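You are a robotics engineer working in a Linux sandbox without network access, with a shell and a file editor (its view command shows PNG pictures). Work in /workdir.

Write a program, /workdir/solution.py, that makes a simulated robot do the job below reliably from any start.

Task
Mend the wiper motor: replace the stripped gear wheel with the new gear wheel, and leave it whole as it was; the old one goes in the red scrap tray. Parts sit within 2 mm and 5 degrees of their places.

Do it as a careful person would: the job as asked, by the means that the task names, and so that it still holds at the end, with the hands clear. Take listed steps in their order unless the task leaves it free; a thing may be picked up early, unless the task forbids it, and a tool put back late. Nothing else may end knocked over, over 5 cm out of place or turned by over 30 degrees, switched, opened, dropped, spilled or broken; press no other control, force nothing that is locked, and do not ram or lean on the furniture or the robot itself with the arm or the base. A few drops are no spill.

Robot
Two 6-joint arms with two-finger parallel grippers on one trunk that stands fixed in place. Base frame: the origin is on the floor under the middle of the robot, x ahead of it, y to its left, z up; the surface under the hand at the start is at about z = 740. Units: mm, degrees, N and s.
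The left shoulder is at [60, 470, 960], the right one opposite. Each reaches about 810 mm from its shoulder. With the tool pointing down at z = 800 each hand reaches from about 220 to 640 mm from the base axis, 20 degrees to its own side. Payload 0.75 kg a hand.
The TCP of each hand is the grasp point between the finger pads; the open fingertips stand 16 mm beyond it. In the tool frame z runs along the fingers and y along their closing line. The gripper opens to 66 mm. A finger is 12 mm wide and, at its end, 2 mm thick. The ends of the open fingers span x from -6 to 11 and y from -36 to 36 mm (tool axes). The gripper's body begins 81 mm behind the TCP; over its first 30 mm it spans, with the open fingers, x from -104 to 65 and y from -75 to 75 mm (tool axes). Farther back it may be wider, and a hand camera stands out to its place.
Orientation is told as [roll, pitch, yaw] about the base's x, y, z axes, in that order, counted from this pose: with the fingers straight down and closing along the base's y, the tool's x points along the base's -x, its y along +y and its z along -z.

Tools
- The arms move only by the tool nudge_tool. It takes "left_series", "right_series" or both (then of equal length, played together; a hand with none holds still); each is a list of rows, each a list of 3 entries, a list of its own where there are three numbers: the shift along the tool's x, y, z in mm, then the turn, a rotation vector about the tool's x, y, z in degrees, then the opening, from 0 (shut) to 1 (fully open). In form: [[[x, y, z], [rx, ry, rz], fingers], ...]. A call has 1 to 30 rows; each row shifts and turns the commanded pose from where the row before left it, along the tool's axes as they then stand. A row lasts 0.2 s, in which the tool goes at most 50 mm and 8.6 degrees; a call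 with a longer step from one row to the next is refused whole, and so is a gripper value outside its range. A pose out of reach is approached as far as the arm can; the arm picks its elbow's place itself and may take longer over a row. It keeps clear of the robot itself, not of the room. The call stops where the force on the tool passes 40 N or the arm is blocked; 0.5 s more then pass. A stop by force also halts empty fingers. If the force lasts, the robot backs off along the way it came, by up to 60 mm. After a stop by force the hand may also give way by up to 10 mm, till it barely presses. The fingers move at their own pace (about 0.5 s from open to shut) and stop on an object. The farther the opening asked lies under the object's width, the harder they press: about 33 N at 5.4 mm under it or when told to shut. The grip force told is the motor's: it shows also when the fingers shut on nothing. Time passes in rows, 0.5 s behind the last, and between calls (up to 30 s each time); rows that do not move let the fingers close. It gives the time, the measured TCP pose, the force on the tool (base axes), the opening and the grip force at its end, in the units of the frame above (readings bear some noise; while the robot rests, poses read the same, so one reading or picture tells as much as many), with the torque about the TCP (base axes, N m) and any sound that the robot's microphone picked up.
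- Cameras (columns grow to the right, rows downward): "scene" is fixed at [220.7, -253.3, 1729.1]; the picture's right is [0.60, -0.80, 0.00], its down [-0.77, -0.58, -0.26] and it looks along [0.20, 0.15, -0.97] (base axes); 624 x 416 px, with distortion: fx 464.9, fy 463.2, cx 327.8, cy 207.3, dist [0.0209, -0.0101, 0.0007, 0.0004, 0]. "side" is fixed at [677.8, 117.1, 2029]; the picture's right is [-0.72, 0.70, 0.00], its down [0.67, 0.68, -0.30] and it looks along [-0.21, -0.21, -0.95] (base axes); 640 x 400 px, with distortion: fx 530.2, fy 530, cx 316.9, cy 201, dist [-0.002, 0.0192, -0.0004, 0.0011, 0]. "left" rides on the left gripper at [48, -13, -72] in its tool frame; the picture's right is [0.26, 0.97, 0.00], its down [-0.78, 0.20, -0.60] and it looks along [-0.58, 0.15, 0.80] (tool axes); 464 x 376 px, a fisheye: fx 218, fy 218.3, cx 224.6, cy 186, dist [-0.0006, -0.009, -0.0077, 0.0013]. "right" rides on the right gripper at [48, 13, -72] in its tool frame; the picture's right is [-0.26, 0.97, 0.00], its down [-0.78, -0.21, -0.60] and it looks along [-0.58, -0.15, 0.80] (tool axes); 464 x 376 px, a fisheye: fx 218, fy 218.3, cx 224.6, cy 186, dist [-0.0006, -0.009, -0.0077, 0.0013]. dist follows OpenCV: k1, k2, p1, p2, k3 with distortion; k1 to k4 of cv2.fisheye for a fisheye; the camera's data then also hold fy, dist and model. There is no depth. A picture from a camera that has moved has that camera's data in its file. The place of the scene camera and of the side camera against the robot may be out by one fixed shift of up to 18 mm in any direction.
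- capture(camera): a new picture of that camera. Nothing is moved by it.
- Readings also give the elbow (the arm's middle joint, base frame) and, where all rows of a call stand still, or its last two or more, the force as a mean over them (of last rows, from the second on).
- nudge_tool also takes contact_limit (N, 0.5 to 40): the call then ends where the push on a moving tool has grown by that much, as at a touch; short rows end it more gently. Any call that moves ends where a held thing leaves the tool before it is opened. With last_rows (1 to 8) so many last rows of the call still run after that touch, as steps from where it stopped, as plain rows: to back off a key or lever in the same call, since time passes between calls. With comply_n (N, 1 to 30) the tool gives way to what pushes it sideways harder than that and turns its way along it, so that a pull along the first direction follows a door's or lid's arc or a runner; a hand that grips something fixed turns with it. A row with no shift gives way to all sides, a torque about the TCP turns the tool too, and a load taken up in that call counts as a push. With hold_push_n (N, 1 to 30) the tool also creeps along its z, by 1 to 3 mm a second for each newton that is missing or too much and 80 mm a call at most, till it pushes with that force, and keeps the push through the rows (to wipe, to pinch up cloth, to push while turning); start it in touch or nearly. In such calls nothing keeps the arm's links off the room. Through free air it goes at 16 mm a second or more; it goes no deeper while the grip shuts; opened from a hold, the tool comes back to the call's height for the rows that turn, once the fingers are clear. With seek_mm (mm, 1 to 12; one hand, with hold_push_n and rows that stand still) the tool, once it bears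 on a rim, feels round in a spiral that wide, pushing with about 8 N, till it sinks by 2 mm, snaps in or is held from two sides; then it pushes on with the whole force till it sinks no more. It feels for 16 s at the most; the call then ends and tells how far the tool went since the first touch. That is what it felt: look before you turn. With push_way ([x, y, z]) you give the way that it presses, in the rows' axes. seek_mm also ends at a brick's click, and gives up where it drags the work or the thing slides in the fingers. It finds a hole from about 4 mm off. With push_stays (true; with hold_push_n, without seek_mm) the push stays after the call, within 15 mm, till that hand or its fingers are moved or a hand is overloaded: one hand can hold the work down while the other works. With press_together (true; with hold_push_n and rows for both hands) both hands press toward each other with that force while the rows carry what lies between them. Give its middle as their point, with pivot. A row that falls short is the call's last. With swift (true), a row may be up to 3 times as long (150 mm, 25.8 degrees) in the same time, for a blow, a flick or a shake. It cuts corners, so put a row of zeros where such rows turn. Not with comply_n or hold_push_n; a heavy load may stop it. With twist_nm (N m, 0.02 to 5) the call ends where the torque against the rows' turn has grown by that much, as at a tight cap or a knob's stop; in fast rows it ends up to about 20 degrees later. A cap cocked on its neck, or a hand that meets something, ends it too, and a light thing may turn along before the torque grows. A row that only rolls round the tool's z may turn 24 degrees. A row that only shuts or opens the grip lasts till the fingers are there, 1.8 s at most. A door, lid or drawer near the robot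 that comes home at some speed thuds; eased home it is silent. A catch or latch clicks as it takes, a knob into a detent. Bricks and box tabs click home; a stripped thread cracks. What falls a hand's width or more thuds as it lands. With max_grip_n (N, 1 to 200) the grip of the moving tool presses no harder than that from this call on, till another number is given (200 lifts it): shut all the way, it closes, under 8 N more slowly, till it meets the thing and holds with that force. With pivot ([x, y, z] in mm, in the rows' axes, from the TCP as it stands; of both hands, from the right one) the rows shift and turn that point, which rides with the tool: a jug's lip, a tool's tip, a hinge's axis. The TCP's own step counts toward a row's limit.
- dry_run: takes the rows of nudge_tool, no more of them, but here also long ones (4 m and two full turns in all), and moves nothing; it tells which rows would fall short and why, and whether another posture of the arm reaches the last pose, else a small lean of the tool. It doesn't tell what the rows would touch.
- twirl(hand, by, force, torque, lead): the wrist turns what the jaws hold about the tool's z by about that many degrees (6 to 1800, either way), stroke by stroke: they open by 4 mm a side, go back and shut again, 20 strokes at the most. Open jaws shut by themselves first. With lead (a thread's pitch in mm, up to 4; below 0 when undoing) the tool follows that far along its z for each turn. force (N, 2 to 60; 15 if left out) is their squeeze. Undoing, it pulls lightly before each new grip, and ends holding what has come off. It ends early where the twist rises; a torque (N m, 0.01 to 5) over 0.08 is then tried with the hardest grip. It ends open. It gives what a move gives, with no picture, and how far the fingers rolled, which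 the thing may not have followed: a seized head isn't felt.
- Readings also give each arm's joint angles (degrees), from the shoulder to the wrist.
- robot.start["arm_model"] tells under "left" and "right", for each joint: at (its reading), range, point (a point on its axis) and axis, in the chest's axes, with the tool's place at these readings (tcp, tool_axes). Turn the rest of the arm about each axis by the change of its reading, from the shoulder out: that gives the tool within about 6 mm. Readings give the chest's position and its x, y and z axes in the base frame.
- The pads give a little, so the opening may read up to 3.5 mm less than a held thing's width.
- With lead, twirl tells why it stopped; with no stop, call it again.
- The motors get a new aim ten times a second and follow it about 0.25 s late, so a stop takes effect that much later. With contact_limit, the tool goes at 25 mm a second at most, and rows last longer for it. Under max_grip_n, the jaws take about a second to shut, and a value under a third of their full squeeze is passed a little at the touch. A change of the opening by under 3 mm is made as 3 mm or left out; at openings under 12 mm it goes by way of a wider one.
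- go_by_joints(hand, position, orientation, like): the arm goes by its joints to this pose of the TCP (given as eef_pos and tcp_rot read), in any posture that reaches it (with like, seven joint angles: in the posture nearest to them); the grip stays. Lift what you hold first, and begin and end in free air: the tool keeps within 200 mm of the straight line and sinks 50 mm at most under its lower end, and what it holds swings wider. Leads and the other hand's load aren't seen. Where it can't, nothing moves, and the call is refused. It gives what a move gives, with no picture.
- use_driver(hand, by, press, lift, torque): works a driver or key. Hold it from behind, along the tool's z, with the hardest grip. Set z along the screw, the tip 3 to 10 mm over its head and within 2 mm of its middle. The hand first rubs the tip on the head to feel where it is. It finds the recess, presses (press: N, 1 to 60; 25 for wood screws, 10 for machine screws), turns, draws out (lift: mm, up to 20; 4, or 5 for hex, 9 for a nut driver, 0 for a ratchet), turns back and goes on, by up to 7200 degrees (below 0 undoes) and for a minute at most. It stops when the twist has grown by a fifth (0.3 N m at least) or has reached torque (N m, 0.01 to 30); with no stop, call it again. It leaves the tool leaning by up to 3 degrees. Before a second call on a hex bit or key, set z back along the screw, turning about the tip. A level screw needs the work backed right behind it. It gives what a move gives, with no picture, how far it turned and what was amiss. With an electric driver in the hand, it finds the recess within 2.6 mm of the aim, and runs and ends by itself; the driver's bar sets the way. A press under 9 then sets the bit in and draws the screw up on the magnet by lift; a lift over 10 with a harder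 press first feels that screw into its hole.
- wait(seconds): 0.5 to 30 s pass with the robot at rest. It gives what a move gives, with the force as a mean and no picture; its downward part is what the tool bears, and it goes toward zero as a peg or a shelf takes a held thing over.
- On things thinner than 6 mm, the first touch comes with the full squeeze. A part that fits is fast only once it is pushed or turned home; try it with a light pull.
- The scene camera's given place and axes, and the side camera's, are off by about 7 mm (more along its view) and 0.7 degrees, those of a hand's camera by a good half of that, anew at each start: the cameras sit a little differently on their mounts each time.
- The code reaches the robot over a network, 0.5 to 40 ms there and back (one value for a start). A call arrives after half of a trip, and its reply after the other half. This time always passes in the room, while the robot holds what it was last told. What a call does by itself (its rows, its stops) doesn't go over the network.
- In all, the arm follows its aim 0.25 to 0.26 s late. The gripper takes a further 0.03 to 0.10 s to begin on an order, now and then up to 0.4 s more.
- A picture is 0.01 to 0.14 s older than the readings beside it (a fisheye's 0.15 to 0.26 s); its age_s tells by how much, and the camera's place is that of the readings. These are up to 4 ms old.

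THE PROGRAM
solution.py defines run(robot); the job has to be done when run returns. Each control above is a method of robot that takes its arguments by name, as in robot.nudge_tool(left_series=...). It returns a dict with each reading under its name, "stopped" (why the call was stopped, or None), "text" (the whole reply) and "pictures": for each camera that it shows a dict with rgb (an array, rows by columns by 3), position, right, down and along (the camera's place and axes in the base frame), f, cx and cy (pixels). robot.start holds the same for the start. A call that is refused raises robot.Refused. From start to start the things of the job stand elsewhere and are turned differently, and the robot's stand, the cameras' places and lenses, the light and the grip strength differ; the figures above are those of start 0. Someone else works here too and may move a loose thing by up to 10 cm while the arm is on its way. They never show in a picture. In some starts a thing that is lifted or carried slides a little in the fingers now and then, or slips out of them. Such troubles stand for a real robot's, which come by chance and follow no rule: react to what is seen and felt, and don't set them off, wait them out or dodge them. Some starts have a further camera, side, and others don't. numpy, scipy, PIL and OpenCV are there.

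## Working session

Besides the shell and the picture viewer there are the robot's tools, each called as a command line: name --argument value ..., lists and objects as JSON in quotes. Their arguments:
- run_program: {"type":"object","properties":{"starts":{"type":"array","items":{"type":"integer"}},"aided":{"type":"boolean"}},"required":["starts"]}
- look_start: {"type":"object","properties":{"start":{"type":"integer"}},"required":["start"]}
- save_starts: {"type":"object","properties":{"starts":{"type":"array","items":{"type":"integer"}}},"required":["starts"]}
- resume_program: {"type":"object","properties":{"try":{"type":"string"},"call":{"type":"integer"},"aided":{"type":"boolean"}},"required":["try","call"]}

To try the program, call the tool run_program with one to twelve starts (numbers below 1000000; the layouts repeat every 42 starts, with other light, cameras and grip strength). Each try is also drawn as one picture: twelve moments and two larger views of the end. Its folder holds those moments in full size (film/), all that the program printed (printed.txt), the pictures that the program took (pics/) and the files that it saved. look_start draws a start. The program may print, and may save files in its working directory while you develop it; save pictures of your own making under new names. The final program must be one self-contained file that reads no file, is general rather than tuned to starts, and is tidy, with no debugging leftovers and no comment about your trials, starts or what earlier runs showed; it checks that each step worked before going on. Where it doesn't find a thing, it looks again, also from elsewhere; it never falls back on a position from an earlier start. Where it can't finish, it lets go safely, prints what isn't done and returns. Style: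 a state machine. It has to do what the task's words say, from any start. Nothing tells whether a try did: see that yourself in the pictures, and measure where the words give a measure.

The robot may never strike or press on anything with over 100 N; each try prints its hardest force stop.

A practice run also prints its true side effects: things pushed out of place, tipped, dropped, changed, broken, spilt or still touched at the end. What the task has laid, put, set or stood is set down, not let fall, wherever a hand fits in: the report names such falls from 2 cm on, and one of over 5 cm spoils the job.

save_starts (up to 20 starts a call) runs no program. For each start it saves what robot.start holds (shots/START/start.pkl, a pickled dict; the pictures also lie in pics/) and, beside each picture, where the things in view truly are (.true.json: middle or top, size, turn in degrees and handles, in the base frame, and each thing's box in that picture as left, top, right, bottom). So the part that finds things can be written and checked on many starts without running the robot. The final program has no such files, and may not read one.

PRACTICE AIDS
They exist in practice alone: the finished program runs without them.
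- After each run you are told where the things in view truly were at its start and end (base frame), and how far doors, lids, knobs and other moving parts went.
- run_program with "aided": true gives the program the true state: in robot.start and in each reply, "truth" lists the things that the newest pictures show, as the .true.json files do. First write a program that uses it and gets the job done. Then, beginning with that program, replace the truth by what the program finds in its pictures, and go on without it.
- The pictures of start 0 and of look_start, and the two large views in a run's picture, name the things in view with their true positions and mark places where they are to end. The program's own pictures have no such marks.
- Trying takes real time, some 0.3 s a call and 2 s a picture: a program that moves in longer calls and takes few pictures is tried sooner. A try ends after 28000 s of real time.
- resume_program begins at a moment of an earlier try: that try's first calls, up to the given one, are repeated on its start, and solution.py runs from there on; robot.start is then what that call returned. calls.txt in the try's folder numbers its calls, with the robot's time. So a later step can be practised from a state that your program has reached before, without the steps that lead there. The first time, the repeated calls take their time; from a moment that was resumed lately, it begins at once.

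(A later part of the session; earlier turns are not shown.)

```bash
cd /workdir && cat dev/src_flip/20_arm.py dev/src_flip/50_hand.py
```

```text
# --------------------------------------------------------------------------------------------------- arm

TOOL_DOWN = np.diag([-1.0, 1.0, -1.0])
TIP = frame(origin=(3.8, 0.0, 16.5))          # the middle between the fingertips, in the tool's frame
FULL_GAP = 66.0


def leaning(place, yaw, lean):
    """The tips at a place, pointing down and by lean degrees towards yaw."""
    return frame(turn(UP * yaw) @ turn([0, -lean, 0]) @ TOOL_DOWN, place)


def row_between(start, end, opening):
    """The row of nudge_tool that takes the tips from one pose to another."""
    step = TIP @ inverse(start) @ end @ inverse(TIP)
    return [step[:3, 3].tolist(), rotvec(step[:3, :3]).tolist(), float(opening)]


class Arm:
    """Moves the fingertips of one arm, in the robot's base frame.

    Friction holds each joint until its command leads it by some angle, most of all the shoulder when it lifts,
    and the commands drift.  Both are learnt from the readings and made up for, so that the tips keep their line.
    """

    JOINTS = [0, 1, 3, 4, 5, 6]
    FINE = np.array([0.02, 0.03, 0.05, 0.1, 0.06, 0.2])         # travel too small to ask of a joint
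    FRICTION = np.array([0.13, 0.3, 0.2, 0.1, 0.2, 0.15])       # the lead that sets a joint going
    STIFFNESS = np.array([4.0, 3.6, 5.2, 2.3, 2.3, 2.3])        # N m a degree

    def __init__(self, robot, side):
        self.robot, self.side = robot, side
        model = robot.start["arm_model"][side]
        chest = frame(square(np.transpose(robot.start["chest axes"])), robot.start["chest position"])
        self.zero = np.array(model["at"])[self.JOINTS]
        self.limits = np.array(model["range"])[self.JOINTS]
        self.pivots = carry(chest, np.array(model["point"])[self.JOINTS])
        self.axes = unit(np.array(model["axis"])[self.JOINTS]) @ chest[:3, :3].T
        self.home = chest @ frame(square(np.transpose(model["tool_axes"])), model["tcp"]) @ TIP
        self.shoulder = self.pivots[1]
        self.bias = np.zeros(6)                 # from each joint's reading to its true angle
        self.drift, self.sounds = np.zeros(6), ""
        self.heave = 3.5                        # the lifting shoulder's further lead, for each metre of reach
        self.read(robot.start)
        self.command, self.opening = self.told, 1.0

    def read(self, reply):
        self.reply = reply
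        axes = Rotation.from_euler("xyz", reply[self.side + "_tcp_rot"], degrees=True).as_matrix() @ TOOL_DOWN
        self.joints = np.array(reply[self.side + "_joint angles"])[self.JOINTS]
        self.note(frame(axes, reply[self.side + "_eef_pos"]) @ TIP)
        self.gap = reply[self.side + "_finger_gap"]
        self.sounds += reply["text"].partition("heard:")[2]

    def note(self, told):
        """Takes the pose of the tips as the motors tell it, and corrects it."""
        self.told, self.joints = told, self.solve(told, self.joints)[0] + self.bias
        self.pose = self.forward(self.joints)[0]

    def forward(self, joints):
        """The pose of the tips at these joint angles, and its change per degree of each joint."""
        chain, axes, pivots = np.eye(4), [], []
        for axis, pivot, change in zip(self.axes, self.pivots, joints - self.zero):
            axes.append(chain[:3, :3] @ axis)
            pivots.append(carry(chain, pivot))
            spin = turn(axis * change)
            chain = chain @ frame(spin, pivot - spin @ pivot)
        pose = chain @ self.home
        return pose, np.vstack([np.radians(np.cross(axes, pose[:3, 3] - pivots)).T, np.transpose(axes)])

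    def solve(self, pose, joints):
        """Joint angles for a pose, near the given ones, and how far they keep from their ends; 0 if there are none."""
        joints = np.array(joints, float)
        for _ in range(40):
            now, slope = self.forward(joints)
            change = np.linalg.solve(slope.T @ slope + 1e-4 * np.eye(6), slope.T @ difference(now, pose))
            joints += change / max(1.0, np.abs(change).max() / 12)
            if np.abs(change).max() < 2e-3:
                return joints, min(*(joints - self.limits[:, 0]), *(self.limits[:, 1] - joints), joints[2] - 8)
        return joints, 0.0

    def solve_afresh(self, pose):
        """As solve(), from the posture in which the arm reaches out to that place with the tool down."""
        away = pose[:3, 3] - self.shoulder
        return self.solve(pose, [np.degrees(np.arctan2(away[1], away[0])), 10, 80, 0, 80, 0])

    def reaches(self, pose):
        """Whether the arm takes the pose with its joints well bent, and bent the usual way, and clear of the trunk."""
        joints, spare = self.solve_afresh(pose)
        if not (spare > 5 and joints[2] > 32 and abs(joints[3]) < 110 and joints[4] > 18 and abs(joints[5]) < 160):
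            return False
        poses = [self.command] + [self.forward(step - self.bias)[0] for step in np.linspace(self.joints, joints, 9)]
        poses.append(offset(poses[-1], (-8, 0, -4)))
        rows = [row_between(start, end, max(0.6, self.opening)) for start, end in zip(poses, poses[1:])]
        return f" {len(rows)} (row" not in self.robot.dry_run(**{self.side + "_series": rows})["text"]

    def aim(self, joints, travel, push):
        """The command that takes each joint by its travel to these angles, and then pushes with a force."""
        pose, slope = self.forward(joints)
        going = np.sign(travel) * (np.abs(travel) > self.FINE)
        lead = self.drift + self.FRICTION * going + np.degrees(slope[:3]).T @ push / 1000 / self.STIFFNESS
        lead[1] -= (0.0, 0.1, 1.0)[1 - int(going[1])] * self.heave * length((pose[:3, 3] - self.shoulder)[:2]) / 1000
        return self.forward(joints - self.bias + lead)[0]

    def send(self, poses):
        """Commands one row for each pose, or several where it is a long way."""
        rows = []
        for pose in poses:
            shift, spin, _ = row_between(self.command, pose, 0)
            parts = int(max(length(shift) / 45, length(spin) / 8)) + 1
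            start, whole = self.command, difference(self.command, pose)
            for part in range(1, parts + 1):
                target = offset(start, whole * part / parts)
                rows.append(row_between(self.command, target, self.opening))
                self.command = target
        for first in range(0, len(rows), 30):
            self.read(self.robot.nudge_tool(**{self.side + "_series": rows[first:first + 30]}))
            if self.reply["stopped"] or "out of reach" in self.reply["text"]:
                self.halt(self.reply["stopped"] or "the arm fell short")

    def halt(self, reason):
        """After a call that was cut short, the commanded pose is where the arm stands."""
        self.command, self.drift = self.told, np.zeros(6)
        raise Stopped(reason)

    def move(self, goal, pace=25.0, push=None):
        """Goes straight to the goal, at most pace mm a row, and leaves the joints slack.

        A move that may touch something is given a push, which may be nought; if it is held up, it teaches nothing.
        """
        start, way = self.pose, difference(self.pose, goal)
        count = int(max(length(way[:3]) / pace, length(way[3:]) / min(6.0, pace))) + 1
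        end, spare = self.solve_afresh(goal) if length(way[3:]) > 30 else self.solve(goal, self.joints)
        if spare < 1.5:
            raise Stopped("the arm is at the end of its reach")
        path = [self.solve(frame(self.forward(guide)[0][:3, :3], place), guide)[0] for guide, place in
                zip(np.linspace(self.joints, end, count + 1), np.linspace(start[:3, 3], goal[:3, 3], count + 1))]
        span = max(1, int(np.ceil(count / max(1.0, length(way[:3]) / 12))))
        travels = [path[min(count, max(row, span))] - path[max(0, row - span)] for row in range(1, count + 1)]
        none = np.zeros(3)
        aims = [self.aim(path[0], travels[0], none)] * (count > 1)
        aims += [self.aim(joints, travel, none) for joints, travel in zip(path[1:], travels)]
        if push is not None and push.any():
            aims += [self.aim(path[-1], travels[-1], push * share) for share in (0.25, 0.5, 0.75, 1.0)]
        self.send(aims + aims[-1:] * 3 + [self.aim(path[-1], np.zeros(6), none)])
        miss = length(difference(self.pose, goal)[:3])
        if push is None and miss > 14:
            self.send([self.told])
            self.halt("the arm was held up")
        if push is None or (not push.any() and miss < 0.35 * length(way[:3])):
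            short = np.clip(path[-1] - self.joints, -0.8, 0.8) * (np.abs(travels[-1]) > self.FINE)
            if travels[-1][1] < 0:
                self.heave = np.clip(self.heave - 0.6 * short[1], 2.0, 6.0)
                short[1] *= 0.4
            self.drift = np.clip(self.drift + 0.6 * short, -2, 2)

    def fingers(self, gap):
        self.opening = min(1.0, gap / FULL_GAP)
        self.send([self.command] * 3)


class Stopped(Exception):
    """A move did not come to its end as it should."""


# -------------------------------------------------------------------------------------------------- hand

SAFE_HEIGHT = 826.0          # nothing on the board stands as high
OPENING = 18.0               # how much wider than a part the fingers open
FINGER = [cloud([(4.9, 0, 0), (-4.9, 0, 0), (4.9, 2.1, 0), (-4.9, 2.1, 0), (12, 3, -32), (12, 13, -32),
                 (-28, 6.5, -62), (-28, 25, -62)]),
          cloud([(12, 8, -32), (15, 15, -42), (15, 35, -42), (15, 35, -55), (15, 15, -55), (-28, 6.5, -62),
                 (-28, 55, -62)])]
GRIPPER = np.vstack([box((-114, 67), (-81, 81), (-92,)), box((30, 66), (0, 28), (-81,)),       # with room to spare
                     box((-60, 60), (-50, 50), (-140, -190))])
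SWEEP = ring((0, 0, -92), 115, 24).points                                  # of the gripper's body, as it rolls
BACK = frame(origin=UP * -24)                                               # the way from a grip, and to it
LOOKOUTS = [(-110, -130, 950), (-130, 40, 950), (-110, -290, 950), (40, -230, 950), (10, -40, 950), (120, -150, 920)]
FAR_REACHES = (35, 25, 16, 10, 6, 3, 2)

# The pose of the tips in a picture, that of the motor if it shows, and the share of the landmarks that was found.
Sighting = namedtuple("Sighting", "tip motor share")


class OutOfReach(Exception):
    """There is no way for the hand to get at a place."""


def finger_pieces(gap):
    return [(piece + [0, gap / 2, 0]) * [1, side, 1] for piece in FINGER for side in (-1, 1)]


def finger_outline(gap):
    strokes = [((4.85, 0.1, 0), (-4.85, 0.1, 0), 5, 0.15), ((-4.85, 0.1, 0), (-27.6, 6.5, -61.5), 14, 0.03),
               ((11.9, 13, -31.5), (4.85, 2.1, 0), 12, 0.05)]
    return [stroke(*((np.array(ends) + [0, gap / 2, 0]) * [1, side, 1])[::side], count, black_inside, margin)
            for *ends, count, margin in strokes for side in (-1, 1)]


class Hand:
    """The right hand with its camera: knows where its tips, the motor and the loose things are on the board."""

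    def __init__(self, robot, things):
        self.robot, self.things = robot, things
        self.arm = Arm(robot, "right")
        self.base = np.eye(4)                   # the robot's base frame
        self.doubt = np.diag(np.square([0, 0, 0, 0.3, 0.4, 0.4, 2.5, 2.5, 2.5]))    # of its x, y, yaw and joints
        self.error = np.zeros(6)                # from where the arm puts the tips to where they were seen
        self.mount = self.camera = None         # the camera in the tips' frame: as it is told, and as it truly is
        self.motor = CASE
        self.load = self.hold = None            # the part in the fingers, and its pose in the tips' frame
        self.handle = None                      # where that part is gripped
        self.tried = []                         # poses of the tips at which it has failed to grip that part
        self.picture = None
        self.found_board = False
        self.oriented = False                   # whether the motor showed in the newest picture

    @property
    def tip(self):
        return offset(self.base @ self.arm.pose, self.error)

    def reading(self, tip):
        return inverse(self.base) @ frame(turn(-self.error[3:]) @ tip[:3, :3], tip[:3, 3] - self.error[:3])

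    # -- seeing

    def calibrate(self):
        """Finds the camera's true place on the hand from the open fingers, where they show against the light."""
        picture = Picture(self.robot.capture(camera="right")["pictures"]["right"])
        self.mount = inverse(self.arm.told) @ picture.pose
        fingers = Body(picture, lambda step: inverse(offset(self.mount, step)),
                       lambda eye: finger_outline(self.arm.gap), None)
        result = fit([fingers], [3, 3, 3, 0.2, 0.2, 0.2], (20, 14, 8, 4, 2, 2))
        if result.found[0] > 0.7 * result.sought[0]:
            self.camera = offset(self.mount, result.values)
        return self.camera is not None

    def capture(self):
        """Takes a picture, and places it where the hand is thought to be."""
        picture = self.picture = Picture(self.robot.capture(camera="right")["pictures"]["right"])
        self.arm.note(picture.pose @ inverse(self.mount))
        picture.pose = self.tip @ self.camera
        picture.hidden |= picture.shape(self.tip, finger_pieces(self.arm.gap), 2)
        if self.load:
            self.load.pose = self.tip @ self.hold

    def landmarks(self, tip, shift, tilt, reaches):
        """Fits the board and the motor to the newest picture, near this pose of the tips."""
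        picture = self.picture
        picture.pose = tip @ self.camera
        hidden = picture.hidden_by(self.things)

        def board(values):
            return inverse(offset(tip, values[:6]) @ self.camera)

        bodies = [Body(picture, board, board_outline, hidden),
                  Body(picture, lambda values: board(values) @ offset(self.motor, values[6:]), motor_outline, hidden)]
        values, found, sought = fit(bodies, [shift] * 3 + [tilt] * 3 + [0.3, 0.3, 0.1, 0.25, 0.25, 0.25], reaches)
        share = found.sum() / max(50, sought.sum())
        motor = offset(self.motor, values[6:]) if share > 0.5 and found[1] > 30 else None
        return Sighting(offset(tip, values[:6]), motor, share)

    def learn(self, tip):
        """Corrects the robot's stand and the bias of its joints by a sighting of the tips: a Kalman filter's step."""
        arm, axes = self.arm, self.base[:3, :3]
        spin = np.r_[np.radians(np.cross(UP, tip[:3, 3] - self.base[:3, 3])), UP]
        slope = np.column_stack([np.eye(6, 2), spin, np.kron(np.eye(2), axes) @ arm.forward(arm.joints)[1]])
        self.doubt[:3, :3] += np.diag([0.05, 0.05, 0.001])
        gain = self.doubt @ slope.T @ np.linalg.inv(slope @ self.doubt @ slope.T + np.diag([2.0] * 3 + [0.2] * 3))
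        x, y, yaw, *bias = gain @ difference(self.base @ arm.pose, tip)
        self.doubt -= gain @ slope @ self.doubt
        self.base, arm.bias = offset(self.base, (x, y, 0, 0, 0, yaw)), arm.bias + bias
        arm.note(arm.told)

    def settle_on(self, sighting):
        """Trusts a sighting as far as its landmarks were found."""
        self.oriented = sighting.motor is not None
        if self.oriented:
            self.motor = sighting.motor
            self.learn(sighting.tip)
        if sighting.share > 0.35:
            self.error = difference(self.base @ self.arm.pose, sighting.tip)
        self.picture.pose = self.tip @ self.camera

    def look(self):
        """Takes a picture and corrects the poses of the tips, the motor and the load."""
        self.capture()
        sighting = self.landmarks(self.tip, 2.5, 1.0, (10, 6, 3, 2))
        if sighting.share < 0.6:
            farther = self.landmarks(self.tip, 15, 3, FAR_REACHES)
            sighting = farther if farther.share > max(0.5, sighting.share + 0.15) else sighting
        self.settle_on(sighting)
        if self.load:
            self.load.pose = self.tip @ self.hold
            if not self.load.seated:
                self.watch_load()

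    def find_board(self):
        """Looks for the yellow board with the black motor on it, turned any way, in a new picture."""
        self.capture()
        cell = 6
        layers = []
        for height, likeness in ((BOARD_TOP, yellow), (BOARD_TOP + 45, black)):
            places, rgb, shown = self.picture.plan_view(height, None, cell)
            layers.append(((likeness(rgb) - 0.2) * shown).astype(np.float32))
        grid = np.stack(np.meshgrid(*[np.arange(-60, 61) * cell] * 2, [0], indexing="ij"), -1)[:, :, 0]
        guesses = []
        for yaw in range(0, 360, 4):
            x, y, _ = np.moveaxis(grid @ turn(UP * yaw), -1, 0)
            motor = (np.hypot(x, y) < 34) | ((np.abs(x - 42) < 27) & (np.abs(y + 91) < 40))
            score = sum(cv2.filter2D(layer, -1, shape.astype(np.float32), borderType=cv2.BORDER_CONSTANT)
                        for layer, shape in zip(layers, ((inland(x, y) > 0) & ~motor, 3 * motor)))
            best = np.unravel_index(score.argmax(), score.shape)
            guesses.append((score[best], inverse(frame(turn(UP * yaw), places[best] * [1, 1, 0]))))
        board = max(guesses, key=lambda guess: guess[0])[1]
        sighting = self.landmarks(board @ self.tip, 25, 5, FAR_REACHES)
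        if sighting.motor is None:
            return False
        self.base, self.found_board = board @ self.base, True
        self.doubt[:3, :3] += np.diag(np.square([50, 50, 10]))
        self.settle_on(sighting)
        return True

    def screened(self, picture, thing, pose):
        """The mask of what hides a thing at this pose: the fingers, nearer things, and the wall of the case."""
        eye = picture.pose[:3, 3]
        hidden = picture.hidden_by([other for other in self.things if other is not thing and other.pose is not None
                                    and length(other.middle() - eye) < length(thing.middle(pose) - eye)])
        x, y, z = carry(inverse(self.motor), thing.middle(pose))
        if np.hypot(x, y) < 8 and z < RIM - 2:
            hidden |= 1 - picture.shape(self.motor, [ring((0, 0, RIM), 30.5, 36).points])
        return hidden

    def match(self, thing, pose, spread, reaches, pivot=None, views=None, rough=False):
        """Fits a thing near a pose, in the newest picture or in all views; gives its pose and the share found.

        spread tells how far it may shift along the pivot's axes and turn about them.
        """
        pivot = frame(origin=thing.middle(pose)) if pivot is None else pivot

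        def moved(values):
            return pivot @ frame(turn(values[3:]), values[:3]) @ inverse(pivot) @ pose

        bodies = [Body(picture, lambda values, camera=picture.pose: inverse(camera) @ moved(values),
                       thing.rough_outline if rough else thing.outline, self.screened(picture, thing, pose))
                  for picture in views or [self.picture]]
        result = fit(bodies, spread, reaches)
        return moved(result.values), (result.found / np.maximum(30, result.sought)).min()

    def credible(self, thing, pose):
        """Whether the newest picture has the thing's colour at this pose, and the case's bore does not show through."""
        picture, hidden = self.picture, self.screened(self.picture, thing, pose)
        bore = picture.share(carry(self.motor, BORE), lambda rgb: (brightness(rgb) < 55) > thing.likeness(rgb),
                             hidden | 1 - picture.shape(pose, thing.pieces))
        return not bore > 0.6 and thing.coloured(pose, picture, hidden)

    def pinched(self, hold):
        """The nearest hold that flat fingers allow: with the part's axis in the plane between them."""
        axes = swing(hold[:3, 2], hold[:3, 2] * [1, 0, 1]) @ hold[:3, :3]
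        return frame(axes, carry(hold, self.handle.middle) * [1, 0, 1] - axes @ self.handle.middle)

    def watch_load(self):
        """Checks how the part sits in the fingers, since it may slide and turn between them."""
        pose = self.tip @ self.pinched(self.hold)
        for spread, reaches in (((1, 0.3, 1, 0.5, 2, 0.1), (4, 2, 2)),
                                ((4, 0.3, 4, 0.5, 10, 0.1), (20, 12, 7, 4, 2, 2))):
            seen, share = self.match(self.load, pose, spread, reaches, self.tip)
            hold = inverse(self.tip) @ seen
            x, y, z = carry(hold, self.handle.middle)
            if share > 0.55 and abs(x) < 8 and abs(y) < 1.5 and abs(z) < 12:
                self.hold = hold
                break
        self.load.pose = self.tip @ self.hold

    def follow(self, thing, near=False):
        """Corrects the pose of a thing that has kept its place, or very nearly so; tells whether it has."""
        searches = [(1.5, (7, 4, 2, 2))] if near else [(3, (12, 7, 4, 2, 2)), (8, FAR_REACHES[1:])]
        for (shift, reaches), rough in product(searches, (False, True)):
            pose, share = self.match(thing, thing.pose, (shift, shift, 0.7 * shift) + thing.play, reaches, rough=rough)
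            if share > (0.36 if length(thing.middle(pose) - thing.middle()) < 2.5 else 0.55):
                thing.seen_at(pose, self.picture.pose[:3, 3])
                return True
        return False

    def glimpses(self, thing):
        """Places in the newest picture with the thing's colour and size, the best first."""
        picture, cell, found = self.picture, 3, []
        others = [other for other in self.things if other not in (thing, thing.under) and not other.seated]
        hidden = (picture.hidden_by(others) | picture.shape(np.eye(4), BOARD_PIECES, 2)
                  | picture.shape(self.motor, MOTOR_PIECES, 2))
        places, rgb, shown = picture.plan_view(BOARD_TOP + thing.level, hidden, cell)
        likely = (np.abs(places[..., 0] + 10) <= 210) & (np.abs(places[..., 1] + 60) <= 400)

        def within(radius, layer):
            kernel = cv2.getStructuringElement(cv2.MORPH_ELLIPSE, (2 * int(radius / cell) + 1,) * 2)
            layers = np.dstack([layer * shown, shown]).astype(np.float32)
            return cv2.filter2D(layers, -1, kernel.astype(np.float32)), kernel.sum()

        for likeness, radius in thing.patches():
            (inner, area), (outer, _) = (within(scale * radius, likeness(rgb)) for scale in (1, 1.8))
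            outer -= inner
            score = inner[..., 0] / np.maximum(inner[..., 1], 0.5 * area) - outer[..., 0] / (outer[..., 1] + 1)
            while len(found) < 3:
                for place in found:
                    score[np.linalg.norm(places - place, axis=-1) < 2 * radius] = 0
                if (score * likely).max() <= 0.25:
                    break
                found.append(places[np.unravel_index((score * likely).argmax(), score.shape)])
        return found

    def visit(self, place):
        """Looks down from a place; tells whether the hand could get there."""
        try:
            self.travel(self.natural(np.array(place, float), 0))
        except OutOfReach:
            return False
        return True

    def recognise(self, thing, place):
        """Finds the thing near a place in the newest picture, however it lies, and makes sure of it from aside."""
        first, walls, spread, poses = self.picture, self.walls(thing), 0.3 * thing.reaches[0], []

        def ranked(matches, least):
            scores = [share * self.credible(thing, pose) - 0.3 * thing.oddness(pose, walls) for pose, share in matches]
            return [matches[index][0] for index in np.argsort(scores)[::-1] if scores[index] > least]

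        for pose in ranked([self.match(thing, pose, (spread, spread, 3, 3, 3, 8), thing.reaches, rough=True)
                            for glimpse in self.glimpses(thing) if length((glimpse - place)[:2]) < 60
                            for pose in thing.postures(first.pose[:3, 3], glimpse)], 0.18):
            if all(angle(pose[:3, 2], other[:3, 2]) + length((pose - other)[:3, 3]) > 8 for other in poses):
                poses.append(pose)
        if not poses:
            return False
        place = thing.middle(poses[0]) + UP * thing.distance
        aside = self.tip[:3, 1] * np.copysign(50, (place - self.tip[:3, 3]) @ self.tip[:3, 1])
        if not (self.visit(place + aside) or self.visit(place - aside)):
            return False
        poses = ranked([self.match(thing, pose, [4] * 6, (12, 7, 4, 2, 2), views=[first, self.picture], rough=rough)
                        for pose in poses[:12] for rough in (False, True)], 0.38)
        if poses:
            thing.seen_at(poses[0], self.picture.pose[:3, 3])
        return bool(poses)

    def inspect(self, thing, place):
        """Looks for the thing from close above a place; after a failed grip, it doubts what it knew."""
        if not any(self.visit(place + [ahead, 0, thing.distance]) for ahead in (0, 30)):
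            return False
        return (thing.pose is not None and not self.tried and self.follow(thing) and self.credible(thing, thing.pose)
                and thing.oddness(thing.pose, self.walls(thing)) < 0.7) or self.recognise(thing, place)

    def find(self, thing):
        """Looks for the thing where it was, then where else the picture hints at it, then from the lookouts."""
        if thing.pose is not None and self.inspect(thing, thing.middle()):
            return True
        thing.pose = None
        return any(self.inspect(thing, place) for lookout in [None] + LOOKOUTS
                   if lookout is None or self.visit(lookout) for place in self.glimpses(thing))

    # -- moving

    def bearing(self, place):
        away = place - carry(self.base, self.arm.shoulder)
        return np.degrees(np.arctan2(away[1], away[0]))

    def takes(self, tip):
        """Whether the arm takes a pose, and keeps the hand off the leaflet that leans back from behind the board."""
        x, _, z = carry(tip, np.vstack([GRIPPER, np.zeros(3)])).T
        behind = self.found_board and np.any(x > BOARD_X[1] + 20 + 0.65 * (z - TABLE_TOP))
        return not behind and self.arm.reaches(self.reading(tip))

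    def natural(self, place, lean=15):
        """The tips at a place, leaning away from the shoulder by lean degrees, or as near to that as the arm can."""
        for more in sorted(range(-30, 45, 5), key=abs):
            tip = leaning(place, self.bearing(place), lean + more)
            if self.takes(self.raised(tip)):
                return tip
        raise OutOfReach(place.round())

    def walls(self, but):
        return FIXTURES + [wall for thing in self.things if thing is not but and thing.pose is not None
                           for wall in thing.walls()]

    def stance(self, part, poses, holds, keep_spin=False, room=-np.inf):
        """The handiest pose of the tips that has the part at one of the poses, with any spin and one of the holds."""
        hand = np.vstack(finger_pieces(self.handle.width + OPENING) + [GRIPPER])
        walls, options = self.walls(part), []
        for pose, (hold, dislike), spin in product(poses, holds, range(0, 360, 10)):
            tip = pose @ frame(turn(UP * spin)) @ inverse(hold)
            points = carry(tip, hand)
            if np.all(points[:, 2] > ground(points[:, 0], points[:, 1])) and (free := clearance(points, walls)) > room:
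                awkward = length(difference(leaning(tip[:3, 3], self.bearing(tip[:3, 3]), 15), tip)[3:])
                dislike += 40 * sum(length(difference(tried, tip)) < 25 for tried in self.tried)
                options.append((awkward + dislike + 10 * max(0, 8 - free) + 60 * (keep_spin and spin > 0), tip))
        for _, tip in sorted(options, key=lambda option: option[0]):
            if self.takes(tip @ BACK) and self.takes(tip) and self.takes(self.raised(tip @ BACK)):
                return tip
        raise OutOfReach(poses[0][:3, 3].round())

    def choose_grip(self, part):
        """Settles by which handle and in which hold the part is to be taken."""
        for self.handle in part.handles():
            with suppress(OutOfReach):
                self.tried.append(self.stance(part, [part.pose], self.handle.holds))
                self.hold = inverse(self.tried[-1]) @ part.pose
                return
        raise OutOfReach(f"the {part.name} at {part.middle().round()}")

    def raised(self, tip):
        """The pose straight above, at which the hand and its load pass over everything."""
        lowest = carry(tip, np.vstack([SWEEP, self.load.points(self.hold) if self.load else np.zeros(3)]))[:, 2].min()
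        tops = [thing.points()[:, 2].max() + 10 for thing in self.things
                if thing is not self.load and thing.pose is not None]
        return offset(tip, UP * max(0.0, max([SAFE_HEIGHT] + tops) - lowest))

    def go(self, tip, pace=25.0, push=None):
        self.arm.move(self.reading(tip), pace, None if push is None else self.base[:3, :3].T @ UP * -push)
        if self.load and not self.grips(self.handle.width):
            raise Stopped(f"the {self.load.name} has left the fingers")

    def grips(self, width):
        return abs(self.arm.gap - width + 1) < 3

    def rise(self):
        goal = self.raised(self.tip)
        if goal[2, 3] > self.tip[2, 3] + 3:
            self.go(goal, 12)

    def fly(self, goal):
        """Goes to the goal, or to a safe height over it."""
        way = difference(self.tip, goal)
        if length(way[:2]) + length(way[3:]) > 8:
            self.rise()
        self.go(self.raised(goal))

    def travel(self, goal):
        self.fly(goal)
        self.look()

    def load_in(self, place):
        """The load's foot in the frame of a place."""
        return carry(inverse(place), self.load.pose[:3, 3])

    def bring(self, place, height, pace=4.0, push=None):
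        """Brings the load's foot to a height over a place and its axis in line, and looks."""
        axes = self.load.pose[:3, :3]
        pose = frame(swing(axes[:, 2], place[:3, 2]) @ axes, carry(place, UP * height))
        self.go(pose @ inverse(self.hold), pace, push)
        self.look()
```

```bash
cd /workdir && cat dev/src_flip/60_job.py; sed -n 140,383p dev/src_flip/40_things.py
```

```text
# --------------------------------------------------------------------------------------------------- job

OVERVIEWS = [(320, -170, 950), (270, -20, 960), (400, -330, 960), (250, -330, 1000)]      # in the base frame


class Failed(Exception):
    """A step did not work and cannot be tried again."""


class Job:
    """The state machine: each state is a method that gives the next one."""

    MOST_TURNS = 40

    def __init__(self, robot):
        self.robot = robot
        self.old, self.new = OldGear("stripped gear wheel"), NewGear("new gear wheel")
        self.disc, self.cover, self.tray = Disc("contact disc"), Cover("cover"), Tray("scrap tray")
        self.old.under = self.tray
        self.parts = [self.old, self.new, self.disc, self.cover]
        self.hand = Hand(robot, self.parts + [self.tray])
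        self.stack = [self.old, self.disc, self.cover]      # the parts in or on the gear case, from the bottom up
        self.whole = [self.new, self.disc, self.cover]
        for part in self.stack:
            part.seated = True
        self.part = self.then = None    # the part in work, and the state that follows its lifting
        self.scrapped, self.turns, self.failures = False, 0, 0

    def run(self):
        state = self.make_room
        while state:
            try:
                state = state()
            except Stopped as stop:
                print("stopped:", stop)
                state = self.recover
            except Exception as trouble:        # whatever the trouble, the part in hand is put down safely
                print(f"cannot go on ({type(trouble).__name__}): {trouble}")
                state = self.give_up
        self.report()

    def take_turn(self):
        self.turns += 1
        if self.turns > self.MOST_TURNS:
            self.turns -= 3
            raise Failed("too many attempts")

    # -- getting ready

    def make_room(self):
        """The left hand has no part in the job, and gets out of the way."""
        left = Arm(self.robot, "left")
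        left.move(frame(left.pose[:3, :3], (250, 330, 1030)))
        return self.find_motor

    def find_motor(self):
        """Looks for the board from one place after another, and then at the motor from nearer by."""
        hand = self.hand
        self.take_turn()
        hand.rise()
        if not hand.load:
            hand.arm.fingers(FULL_GAP)
        for place in OVERVIEWS:
            hand.fly(hand.natural(carry(hand.base, place), 0))
            if (hand.camera is not None or hand.calibrate()) and hand.find_board():
                break
        else:
            raise Failed("the work board is not in sight")
        self.place_stack()
        for place in ((-110, -200, 950), (-70, -90, 920)):
            hand.visit(place)
        return self.then if hand.load else self.find_things

    def find_things(self):
        for thing in (self.new, self.tray):
            if thing.pose is None:
                self.find(thing)
        return self.plan

    def find(self, thing):
        if not self.hand.find(thing):
            raise Failed(f"the {thing.name} is not to be found")

    def seat_of(self, part):
        return self.hand.motor @ frame(origin=UP * part.seat)

    def place_stack(self):
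        for part in self.stack:
            if part.seated:
                part.pose = self.seat_of(part)

    def plan(self):
        """Picks the next part to move and where it goes."""
        self.take_turn()
        if self.stack != self.whole[:len(self.stack)]:
            self.part = self.stack[-1]
            self.then = self.scrap if self.part is self.old else self.park
        elif self.stack and not self.stack[-1].seated:
            self.part, self.then = self.stack[-1], self.line_up
        elif not self.scrapped:
            self.part, self.then = self.old, self.scrap
        elif self.stack != self.whole:
            self.part, self.then = self.whole[len(self.stack)], self.line_up
        else:
            return self.withdraw
        return self.approach

    # -- taking a part

    def approach(self):
        """Makes sure where the part lies, and takes the open hand over it."""
        hand, part = self.hand, self.part
        if not part.seated:
            self.find(part)
        hand.choose_grip(part)
        hand.arm.fingers(hand.handle.width + OPENING)
        hand.travel(self.short_of_grip(22))
        return self.grasp

    def short_of_grip(self, distance):
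        return self.part.pose @ inverse(self.hand.hold) @ frame(origin=UP * -distance)

    def grasp(self):
        """Closes in on the part, looking at each step, and shuts the fingers.

        The fingers or their shade may hide a loose part.  At the last, or if it lay where it was thought to lie
        when that happened before, the width at which they stop is left to tell whether they have it.
        """
        hand, part = self.hand, self.part

        def in_place(near):
            self.place_stack()
            return hand.oriented if part.seated else hand.follow(part, near) or near or len(hand.tried) > 1

        for distance, play in ((20, 0), (6, 0), (0, 0), (0, 0.9), (0, 0.9), (0, 1.2), (0, 1.6), (None, 2.2)):
            seen = in_place(not distance)
            miss = length(carry(inverse(self.short_of_grip(0)), hand.tip[:3, 3]) * [1, 1, 0.7])
            if seen and miss < play:
                break
            if not seen or distance is None:
                self.back_off()
                return self.find_motor if part.seated else self.plan
            if distance == 0 or miss > distance + 4:
                hand.go(self.short_of_grip(distance), 10 if distance > 6 else 4)
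                hand.look()
        hand.arm.fingers(0)
        if not hand.grips(hand.handle.width):
            print(f"the fingers shut to {hand.arm.gap:.0f} mm: that is not the grip sought on the {part.name}")
            if isinstance(part, Gear) and (part.inverted or hand.grips(part.underside.width)):
                part.pose, hand.tried = part.pose @ frame(OVER, UP * 2 * part.level), []
            return self.let_go
        hand.look()
        in_place(True)
        hand.load, hand.hold, hand.tried = part, inverse(hand.tip) @ part.pose, []
        return self.draw_out if part.seated else self.pick_up

    def back_off(self):
        self.hand.go(self.hand.tip @ BACK, 4)

    def draw_out(self):
        """Draws the part straight up out of the case, and pulls harder for as long as it sticks."""
        hand, part, pull = self.hand, self.part, 0
        while (height := hand.load_in(hand.motor)[2]) < part.entry + 1.5:
            hand.bring(hand.motor, min(height + 10, part.entry + 6), 2.5, -pull)
            pull = pull + 5 if hand.load_in(hand.motor)[2] < height + 2 else 0
            if pull > 30:
                raise Failed(f"the {part.name} does not come out")
        return self.lifted()

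    def pick_up(self):
        self.hand.go(offset(self.hand.tip, UP * 15), 3)
        return self.lifted()

    def lifted(self):
        """A part that is held too far aslant to be put in is first laid down for a better grip."""
        self.stack = [part for part in self.stack if part is not self.part]
        self.part.seated = False
        self.hand.look()
        return self.park if self.then == self.line_up and angle(self.hand.hold[:3, 2], -UP) > 40 else self.then

    # -- putting it somewhere

    def carry_over(self, places, **wishes):
        """Carries the load over the handiest of these places, and gives that one."""
        hand = self.hand
        tip = hand.stance(self.part, places, [(hand.hold, 0)], **wishes)
        place = tip @ hand.hold
        hand.travel(tip)
        return place

    def set_down(self, place):
        """Lowers the load till it bears on what lies at the place."""
        hand = self.hand
        hand.bring(offset(place, UP * 6), 0, 10)
        for depth in (2, 5, 8):
            hand.bring(offset(place, UP * -depth), 0, 2, 0)
            if self.part.pose[2, 3] - place[2, 3] > 1.2 - depth:
                break
        return self.let_go

    def places_on(self, spot):
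        """The poses in which the part may be laid on a spot."""
        hand, part = self.hand, self.part
        if hand.handle is not part.underside:
            return [part.laid(np.eye(3), spot)]
        tilt, most = part.upending(angle(hand.hold[:3, 2], UP))
        return [part.laid(turn(UP * (hand.bearing(spot) + yaw)) @ turn([0, tilt, 0]), spot)
                for yaw in range(-most, most + 1, 20)]

    def bare(self, spot):
        """Whether nothing unlooked-for shows on the board round this spot."""
        picture = self.hand.picture
        points = np.vstack([ring(spot, radius, 24).points for radius in range(8, int(self.part.radius) + 8, 8)])
        hidden = picture.hidden_by(self.hand.things) | picture.shape(self.hand.motor, MOTOR_PIECES + CASE_PIECES, 3)
        return not picture.share(points[inland(*points.T[:2]) > 4], yellow, hidden) < 0.9

    def free_spots(self):
        """Spots on the board for the part, well apart: first those that are roomy, near the case and in easy reach."""
        hand, radius, rated, spots = self.hand, self.part.radius, [], []
        walls = hand.walls(self.part)
        for x, y in product(np.arange(*BOARD_X, 6), np.arange(*BOARD_Y, 6)):
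            free = clearance(np.array([(x, y, 0)]), walls) - radius
            place = carry(inverse(hand.base), (x, y, BOARD_TOP))
            if free > 5 and inland(x, y) > 24 and place[0] > 240:
                room = min(free, inland(x, y) - radius + 12, 30)
                stretch = max(0.0, length((place - hand.arm.shoulder)[:2]) - 585)
                rated.append((np.hypot(x, y) - 8 * room + 4 * stretch, x, y))
        for _, x, y in sorted(rated):
            if all(length(spot[:2] - (x, y)) > 15 for spot in spots):
                spots.append(np.array([x, y, BOARD_TOP]))
        return spots

    def park(self):
        """Lays the part on a free spot of the board."""
        hand = self.hand
        for spot in self.free_spots():
            if hand.takes(leaning(spot + UP * 80, hand.bearing(spot), 15)) and self.bare(spot):
                with suppress(OutOfReach):
                    place = self.carry_over(self.places_on(spot), room=4)
                    if self.bare(spot):
                        return self.set_down(place)
        raise Failed(f"there is no room for the {self.part.name}")

    def scrap(self):
        """Lays the old wheel in the tray, which is kept in sight on the way down."""
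        hand, tray = self.hand, self.tray

        def floor():
            return carry(tray.pose, UP * tray.floor)

        for _ in range(3):
            axes = self.carry_over(self.places_on(floor()))[:3, :3]
            if hand.follow(tray):
                hand.bring(self.part.laid(axes, floor() + UP * 32), 0, 12)
                if hand.follow(tray):
                    return self.set_down(self.part.laid(axes, floor()))
            self.find(tray)
        raise Failed("the tray does not keep still")

    def line_up(self):
        """Carries the part over the gear case; one that came out of it goes back turned as it was."""
        self.place_stack()
        place = self.hand.motor @ frame(origin=UP * (self.part.entry + 8))
        self.carry_over([place], keep_spin=self.part is not self.new)
        return self.insert if self.hand.oriented else self.find_motor

    def insert(self):
        """Lines the part up just over its seat and lowers it; where it lands though well aimed, aims a little aside."""
        hand, part = self.hand, self.part
        aims = [np.zeros(3)] * 3 + [turn(UP * yaw) @ [1.3, 0, 0] for yaw in range(0, 720, 72)]
        for _ in range(len(aims)):
            aim = frame(origin=aims[0])
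            hand.bring(hand.motor @ aim, part.entry + 6)
            for attempt in range(6):
                hand.bring(hand.motor @ aim, part.entry + 2.5)
                if length(hand.load_in(hand.motor @ aim)[:2]) < 0.5 + 0.1 * attempt:
                    break
            hand.bring(hand.motor @ aim, part.entry - 4, 2, 0)
            x, y, z = hand.load_in(hand.motor @ aim)
            if z < part.entry - 1.5:
                return self.push_home
            if np.hypot(x, y) < 0.9:
                aims.pop(0)
        raise Failed(f"the {part.name} does not go in")

    def push_home(self):
        """Lowers the part into its seat, and pushes harder for as long as it sticks or has not snapped in.

        A part that gives way to the side rides on an edge: it is drawn out and lined up anew.
        """
        hand, part, push = self.hand, self.part, 0
        part.seated, hand.arm.sounds = True, ""
        while push <= 40:
            x, y, height = hand.load_in(hand.motor)
            if "snap" in hand.arm.sounds if part.snaps else height < part.seat + 0.7:
                break
            if push and np.hypot(x, y) > 4:
                self.take_turn()
                return self.draw_out
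            hand.bring(hand.motor, max(height - 10, part.seat - 1.5), 2.5, push)
            push += 5 * (hand.load_in(hand.motor)[2] > height - 2)
        return self.let_go

    def let_go(self):
        """Eases off any push, opens the fingers and draws them back."""
        hand, part = self.hand, self.part
        if hand.load:
            hand.go(hand.tip, push=0)
        hand.arm.fingers(hand.handle.width + OPENING if part.pose[2, 2] > 0.9 else FULL_GAP)
        hand.load = None
        self.back_off()
        if hand.handle is self.cover.underside:
            self.back_off()
        return self.withdraw if self.failures else self.check

    def check(self):
        """Looks where the part has come to lie."""
        hand, part = self.hand, self.part
        self.stack = [other for other in self.stack if other is not part]
        if part.seated:
            hand.look()
            part.seated = self.sits_home(part)
        if part is self.old and not part.seated and self.in_tray():
            part.pose, self.scrapped = None, True
            return self.plan
        if not part.seated:
            self.find(part)
        x, y, z = carry(inverse(hand.motor), part.middle())
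        if part.seated or (np.hypot(x, y) < 25 + part.radius and z > 0):
            self.stack.append(part)
        self.place_stack()
        return self.plan

    def sits_home(self, part):
        """Whether the newest picture shows the part square in its seat."""
        seat = self.seat_of(part)
        pose, share = self.hand.match(part, seat, (2, 2, 2, 2, 2, 0.1), (8, 4, 2, 2))
        x, y, z = part.middle(pose) - part.middle(seat)
        play = 0.7 if part.snaps and "snap" not in self.hand.arm.sounds else 1.6
        return (share > 0.5 and self.hand.credible(part, pose)
                and np.hypot(x, y) < 1.6 and z < play and angle(pose[:3, 2], seat[:3, 2]) < 3)

    def in_tray(self):
        """Whether the old wheel shows in the scrap tray."""
        self.find(self.tray)
        inside = np.array([(x, y, 22) for x in range(-44, 45, 4) for y in range(-48, 49, 4)])
        return self.hand.picture.share(carry(self.tray.pose, inside), self.old.likeness) > 0.08

    # -- troubles and the end

    def recover(self):
        """After a move was cut short: finds out whether the part is still in the fingers, and goes on from there."""
        hand, part = self.hand, self.part
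        self.take_turn()
        if not hand.load:
            hand.rise()
            return self.withdraw if self.failures else self.find_motor
        hand.arm.fingers(0)
        if hand.grips(hand.handle.width):
            return self.let_go if part.seated else self.pick_up
        part.pose, hand.load = hand.tip @ hand.hold, None
        if length(hand.tip[:2, 3]) < 10:
            part.pose = self.seat_of(part)
        return self.let_go

    def give_up(self):
        """Puts down what is in the fingers: on a free spot, or failing that, wherever the hand is."""
        self.failures += 1
        if self.failures > 3:
            return None
        if not self.hand.load:
            return self.withdraw
        self.then = self.park if self.failures == 1 else self.lower
        return self.let_go if self.part.seated else self.then

    def lower(self):
        """Goes straight down till the load bears on something."""
        hand, height = self.hand, np.inf
        while hand.tip[2, 3] < height - 2:
            height = hand.tip[2, 3]
            hand.go(offset(hand.tip, UP * -6), 2, 0)
        return self.let_go

    def withdraw(self):
        self.hand.fly(self.hand.natural(carry(self.hand.base, OVERVIEWS[0]), 0))

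    def report(self):
        undone = [f"the {part.name} is not in its place" for index, part in enumerate(self.whole)
                  if self.stack[:index + 1] != self.whole[:index + 1] or not part.seated]
        undone += ["the stripped gear wheel is not in the scrap tray"] * (not self.scrapped)
        print("not done: " + "; ".join(undone) if undone else "done: the motor is mended and the old wheel is scrapped")


def run(robot):
    Job(robot).run()
                box((33, 51), (-50, 28), (-10, 9)), box((-39, -25), (-34, 34), (-30, 1))]
CASE_PIECES = [np.vstack([ring((0, 0, z), 36, 24).points for z in (-6, RIM)])]


# ------------------------------------------------------------------------------------------ loose things

OVER = turn([180, 0, 0])


def tilted(*tilts):
    return [turn([0, 0, yaw]) @ turn([0, tilt, 0]) for tilt in tilts for yaw in range(0, 360, 30)]


class Thing:
    """Something loose.  Its frame has its origin at its foot, and z along its axis.

    likeness(rgb) is near 1 on its colour.  That shows at its spots, and from afar within patch mm of its middle,
    which lies level mm up its axis.
    """

    lifts, tilts = (0,), (0.0,)
    play, reaches = (1.0, 1.0, 1.0), (20, 12, 7, 4, 2)

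    def __init__(self, name):
        self.name, self.pose, self.under, self.seated = name, None, None, False
        self.distance = 30 + 1.3 * self.patch          # from how far above the tips get a good view of it

    def middle(self, pose=None):
        return carry(self.pose if pose is None else pose, (0, 0, self.level))

    def points(self, pose=None):
        return carry(self.pose if pose is None else pose, np.vstack(self.pieces))

    def patches(self):
        """The colours by which it may show from afar, each with its radius."""
        return [(self.likeness, self.patch)]

    def coloured(self, pose, picture, hidden):
        """Whether a picture has its colour at this pose."""
        return picture.share(carry(pose, self.spots), self.likeness, hidden) > 0.3

    def rough_outline(self, eye):
        """The edges to find it by from any side; outline(eye) has those to place it by."""
        return self.outline(eye)

    def laid(self, axes, spot):
        """Its pose with these axes, its middle over the spot and its lowest point as high as the spot."""
        pose = frame(axes, spot - axes[:, 2] * self.level)
        return offset(pose, UP * (spot[2] - self.points(pose)[:, 2].min()))

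    def gap(self, pose):
        """How far it is off the ground."""
        x, y, z = self.points(pose).T
        return (z - ground(x, y, 4)).min()

    def lurch(self, pose):
        """How much more it would be tilted in the nearest of the ways it rests on level ground."""
        return min((tilt - angle(pose[:3, 2], UP) for tilt in self.tilts), key=abs)

    def oddness(self, pose, walls):
        """0 for a pose in which it rests on level ground, 0.5 if the walls prop it, 1 or more if it cannot be."""
        gap = self.gap(pose)
        unborne = min(abs(gap), abs(min(gap, clearance(self.points(pose), walls))))
        sunken = ramp(clearance(self.middle(pose)[None], FIXTURES), -3, -8)
        return min(0.5, unborne / 20) + min(0.5, (abs(gap) + abs(self.lurch(pose))) / 30) + sunken

    def rested(self, pose, eye):
        """The pose slid along the line of sight till it bears on the ground."""
        sight = self.middle(pose) - eye
        return offset(pose, -sight * self.gap(pose) / sight[2])

    def seen_at(self, pose, eye):
        """Takes a fitted pose; one that is about at rest on the ground is taken to be quite so."""
        if abs(self.lurch(pose)) < 5:
            axes = turn(unit(np.cross(UP, pose[:3, 2])) * self.lurch(pose)) @ pose[:3, :3]
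            pose = frame(axes, self.middle(pose) - axes[:, 2] * self.level)
        self.pose = self.rested(pose, eye) if abs(self.gap(pose)) < 8 else pose

    def postures(self, eye, place):
        """The ways it may lie on the ground or on the motor, where its middle shows at this place."""
        poses = [self.rested(frame(axes, place - axes[:, 2] * self.level), eye) for axes in self.turns]
        lifts = self.lifts if clearance(place[None] * [1, 1, 0], FIXTURES) < 20 else (0,)
        return [offset(pose, (eye - place) * lift / (eye - place)[2]) for lift in lifts for pose in poses]


class Tray(Thing):
    """The red scrap tray."""

    level, patch, floor = 15.0, 50.0, 4.0
    play, reaches = (1.0, 1.0, 8.0), (50, 35, 20, 12, 7, 4, 2)
    pieces = [box((-55, 55), (-60, 60), (0, 30))]
    spots = ring((0, 0, 20), 44, 24).points
    turns = [turn([0, 0, yaw]) for yaw in range(0, 180, 20)]

    def likeness(self, rgb):
        return ramp(redness(rgb), 0.2, 0.3) * ramp(warmth(rgb), 0.3, 0.2)

    def outline(self, eye):
        return ([far_side(side, eye) for side in rectangle((-55, 55), (-60, 60), 30, 5, red_inside, 8)]
                + [near_side(side, eye) for side in rectangle((-53, 53), (-58, 58), 1, 5, red_inside, 8)])

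    def walls(self):
        corners = carry(self.pose, [(-53, -58, 30), (53, -58, 30), (53, 58, 30), (-53, 58, 30)])
        sides = [(a[:2], b[:2], 2, max(a[2], b[2])) for a, b in zip(corners, np.roll(corners, 1, 0))]
        return sides + [(self.middle()[:2], self.middle()[:2], 50, self.pose[2, 3] + self.floor)]


# Where a part is gripped: its width there, the grip's middle, and the poses it may have in the tips' frame,
# each with a measure of how little it is liked.
Handle = namedtuple("Handle", "width middle holds")


def handle(width, place, depth, leans):
    """A grip at a place in the part's frame, taken down that place's z with the tips depth mm beyond it."""
    return Handle(width, place[:3, 3], [(inverse(place @ leaning((0, 0, 0), 0, lean) @ frame(origin=UP * depth)), dislike)
                                        for lean, dislike in leans.items()])


class Part(Thing):
    """A round part of the motor, made of tiers (radius, bottom, top); the last one is its hub.

    Its foot begins to engage entry mm over the floor of the case, and is home at seat mm.
    If it lies the wrong way up, it is taken by its underside and turned over.
    """

    lifts, tilts, snaps = (0, 25, 48), (0.0, 180.0), False
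    turns = [np.eye(3), OVER] + tilted(30, 60)

    def __init__(self, name):
        super().__init__(name)
        self.pieces = [np.vstack([ring((0, 0, z), radius, 24).points for z in ends]) for radius, *ends in self.tiers]
        self.radius = max(tier[0] for tier in self.tiers)

    @property
    def inverted(self):
        return angle(self.pose[:3, 2], UP) > 75

    def rough_outline(self, eye):
        edges = []
        for tier in self.tiers:
            radius, *ends = tier
            rims = [ring((0, 0, z), radius, int(2 * radius), self.rough_test) for z in ends]
            edges += [beside(edge, set(self.tiers) - {tier}, eye)
                      for edge in silhouette(*rims, eye) + flanks(*tier, self.rough_test, eye)]
        return edges

    def walls(self):
        return [(self.middle()[:2], self.middle()[:2], self.radius, self.points()[:, 2].max())]

    def handles(self):
        """Where it may be gripped as it lies, the best first."""
        radius, bottom, top = self.tiers[-1]
        hub = handle(2 * radius, frame(origin=UP * (bottom + 0.36 * (top - bottom))), 0,
                     {15: 0, 5: 12, 25: 12, 35: 24, -10: 45, 45: 50, -25: 70, 55: 90})
        return [self.underside] * self.inverted + [hub]

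    def upending(self, slant):
        """The tilt at which it is laid down from a slanting grip on its underside, and how far it may face aside.

        It is stood on its edge and a little beyond, so that it settles the right way up.
        """
        return 117 - slant, 160


class Gear(Part):
    """A gear wheel.  If it lies on its rim or with its shaft up, it is gripped by the shaft, across it or along it."""

    tiers = [(5.0, 0.0, 27.0), (29.4, 27.0, 39.0), (8.8, 39.0, 54.0)]
    level, patch, entry, seat = 33.0, 26.0, 0.4, -26.6
    spots, tilts = ring((0, 0, 33), 22, 24).points, (0.0, 46.5, 90.0, 143.0, 180.0)
    turns = [np.eye(3), OVER] + tilted(23, 46.5, 68, 90, 116, 143)
    underside = handle(10.0, frame(OVER, UP * 12), 6, {-65: 0, -70: 5, -60: 5, -15: 90, 0: 95, 15: 100, 30: 115})

    def outline(self, eye):
        face = ring((0, 0, 39), 28.8, 58, self.test, 3.0)
        return [face] if angle(eye - UP * 39, UP) < 68 else self.rough_outline(eye)

    def upending(self, slant):
        """One that is held along its shaft is laid with the shaft towards the shoulder, to be taken across it next."""
        return (68, 120) if slant > 45 else (148, 40)


class NewGear(Gear):
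    """The new wheel, which is white."""

    test, rough_test = staticmethod(pale_inside), staticmethod(colourless_inside)

    def likeness(self, rgb):
        return ramp(warmth(rgb), 0.13, 0.09) * ramp(brightness(rgb), 45, 65) * ramp(redness(rgb), 0.15, 0.1)


class OldGear(Gear):
    """The stripped wheel, which is brown."""

    test = rough_test = staticmethod(brown_inside)

    def likeness(self, rgb):
        return ramp(redness(rgb), 0.07, 0.11) * ramp(redness(rgb), 0.35, 0.27) * ramp(warmth(rgb), 0.13, 0.18)


class Disc(Part):
    """The brass contact disc with its blue hub, which lies on the wheel.  Upturned, it is gripped across its rim."""

    tiers = [(24.0, 0.0, 1.7), (13.0, 1.7, 13.0)]
    level, patch, entry, seat = 9.0, 13.0, 28.4, 12.4
    spots = ring((0, 0, 12), 11.5, 24).points
    underside = handle(48.0, frame(OVER, UP * 0.85), 4, {-44: 0, -41: 15, -38: 30})

    def likeness(self, rgb):
        return ramp(blueness(rgb), 0.08, 0.2)

    def patches(self):
        return super().patches() + [(brassy, self.radius)]

    def coloured(self, pose, picture, hidden):
        """The blue hub shows unless the disc lies on it."""
        return super().coloured(pose, picture, hidden) == (pose[2, 2] > -0.5)

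    def outline(self, eye):
        if eye[2] < 0:
            rims = ring((0, 0, 0), 24, 48, gleaming_inside), ring((0, 0, 0), 10, 30, darker_inside)
            return [rim._replace(tangents=-rim.tangents) for rim in rims]
        return (silhouette(ring((0, 0, 1.8), 13.3, 40, blue_inside), ring((0, 0, 13.25), 12.95, 40, blue_inside), eye)
                + silhouette(*(ring((0, 0, z), 24, 48, brass_inside) for z in (0.9, 1.5)), eye)
                + [near_side(ring((0, 0, 13), 10, 30, blue_outside), eye)])

    rough_outline = outline


class Cover(Part):
    """The black cover, which snaps into the gear case.  Upturned, it is gripped between its hollow and its rim."""

    tiers = [(31.0, 0.0, 6.0), (36.0, 6.0, 9.0), (18.6, 9.0, 21.0)]
    level, patch, entry, seat, snaps = 9.0, 33.0, RIM, RIM - 6.0, True
    spots, rough_test = ring((0, 0, 9), 28, 24).points, staticmethod(black_inside)
    underside = handle(25.0, frame(OVER, (-7.5, 23.5, 10.3)), 0, {-42: 0, -39: 15})

    def likeness(self, rgb):
        return black(rgb)

    def outline(self, eye):
        return silhouette(ring((0, 0, 6), 35.6, 80, black_inside), ring((0, 0, 8.9), 35.8, 80, black_inside), eye)
```

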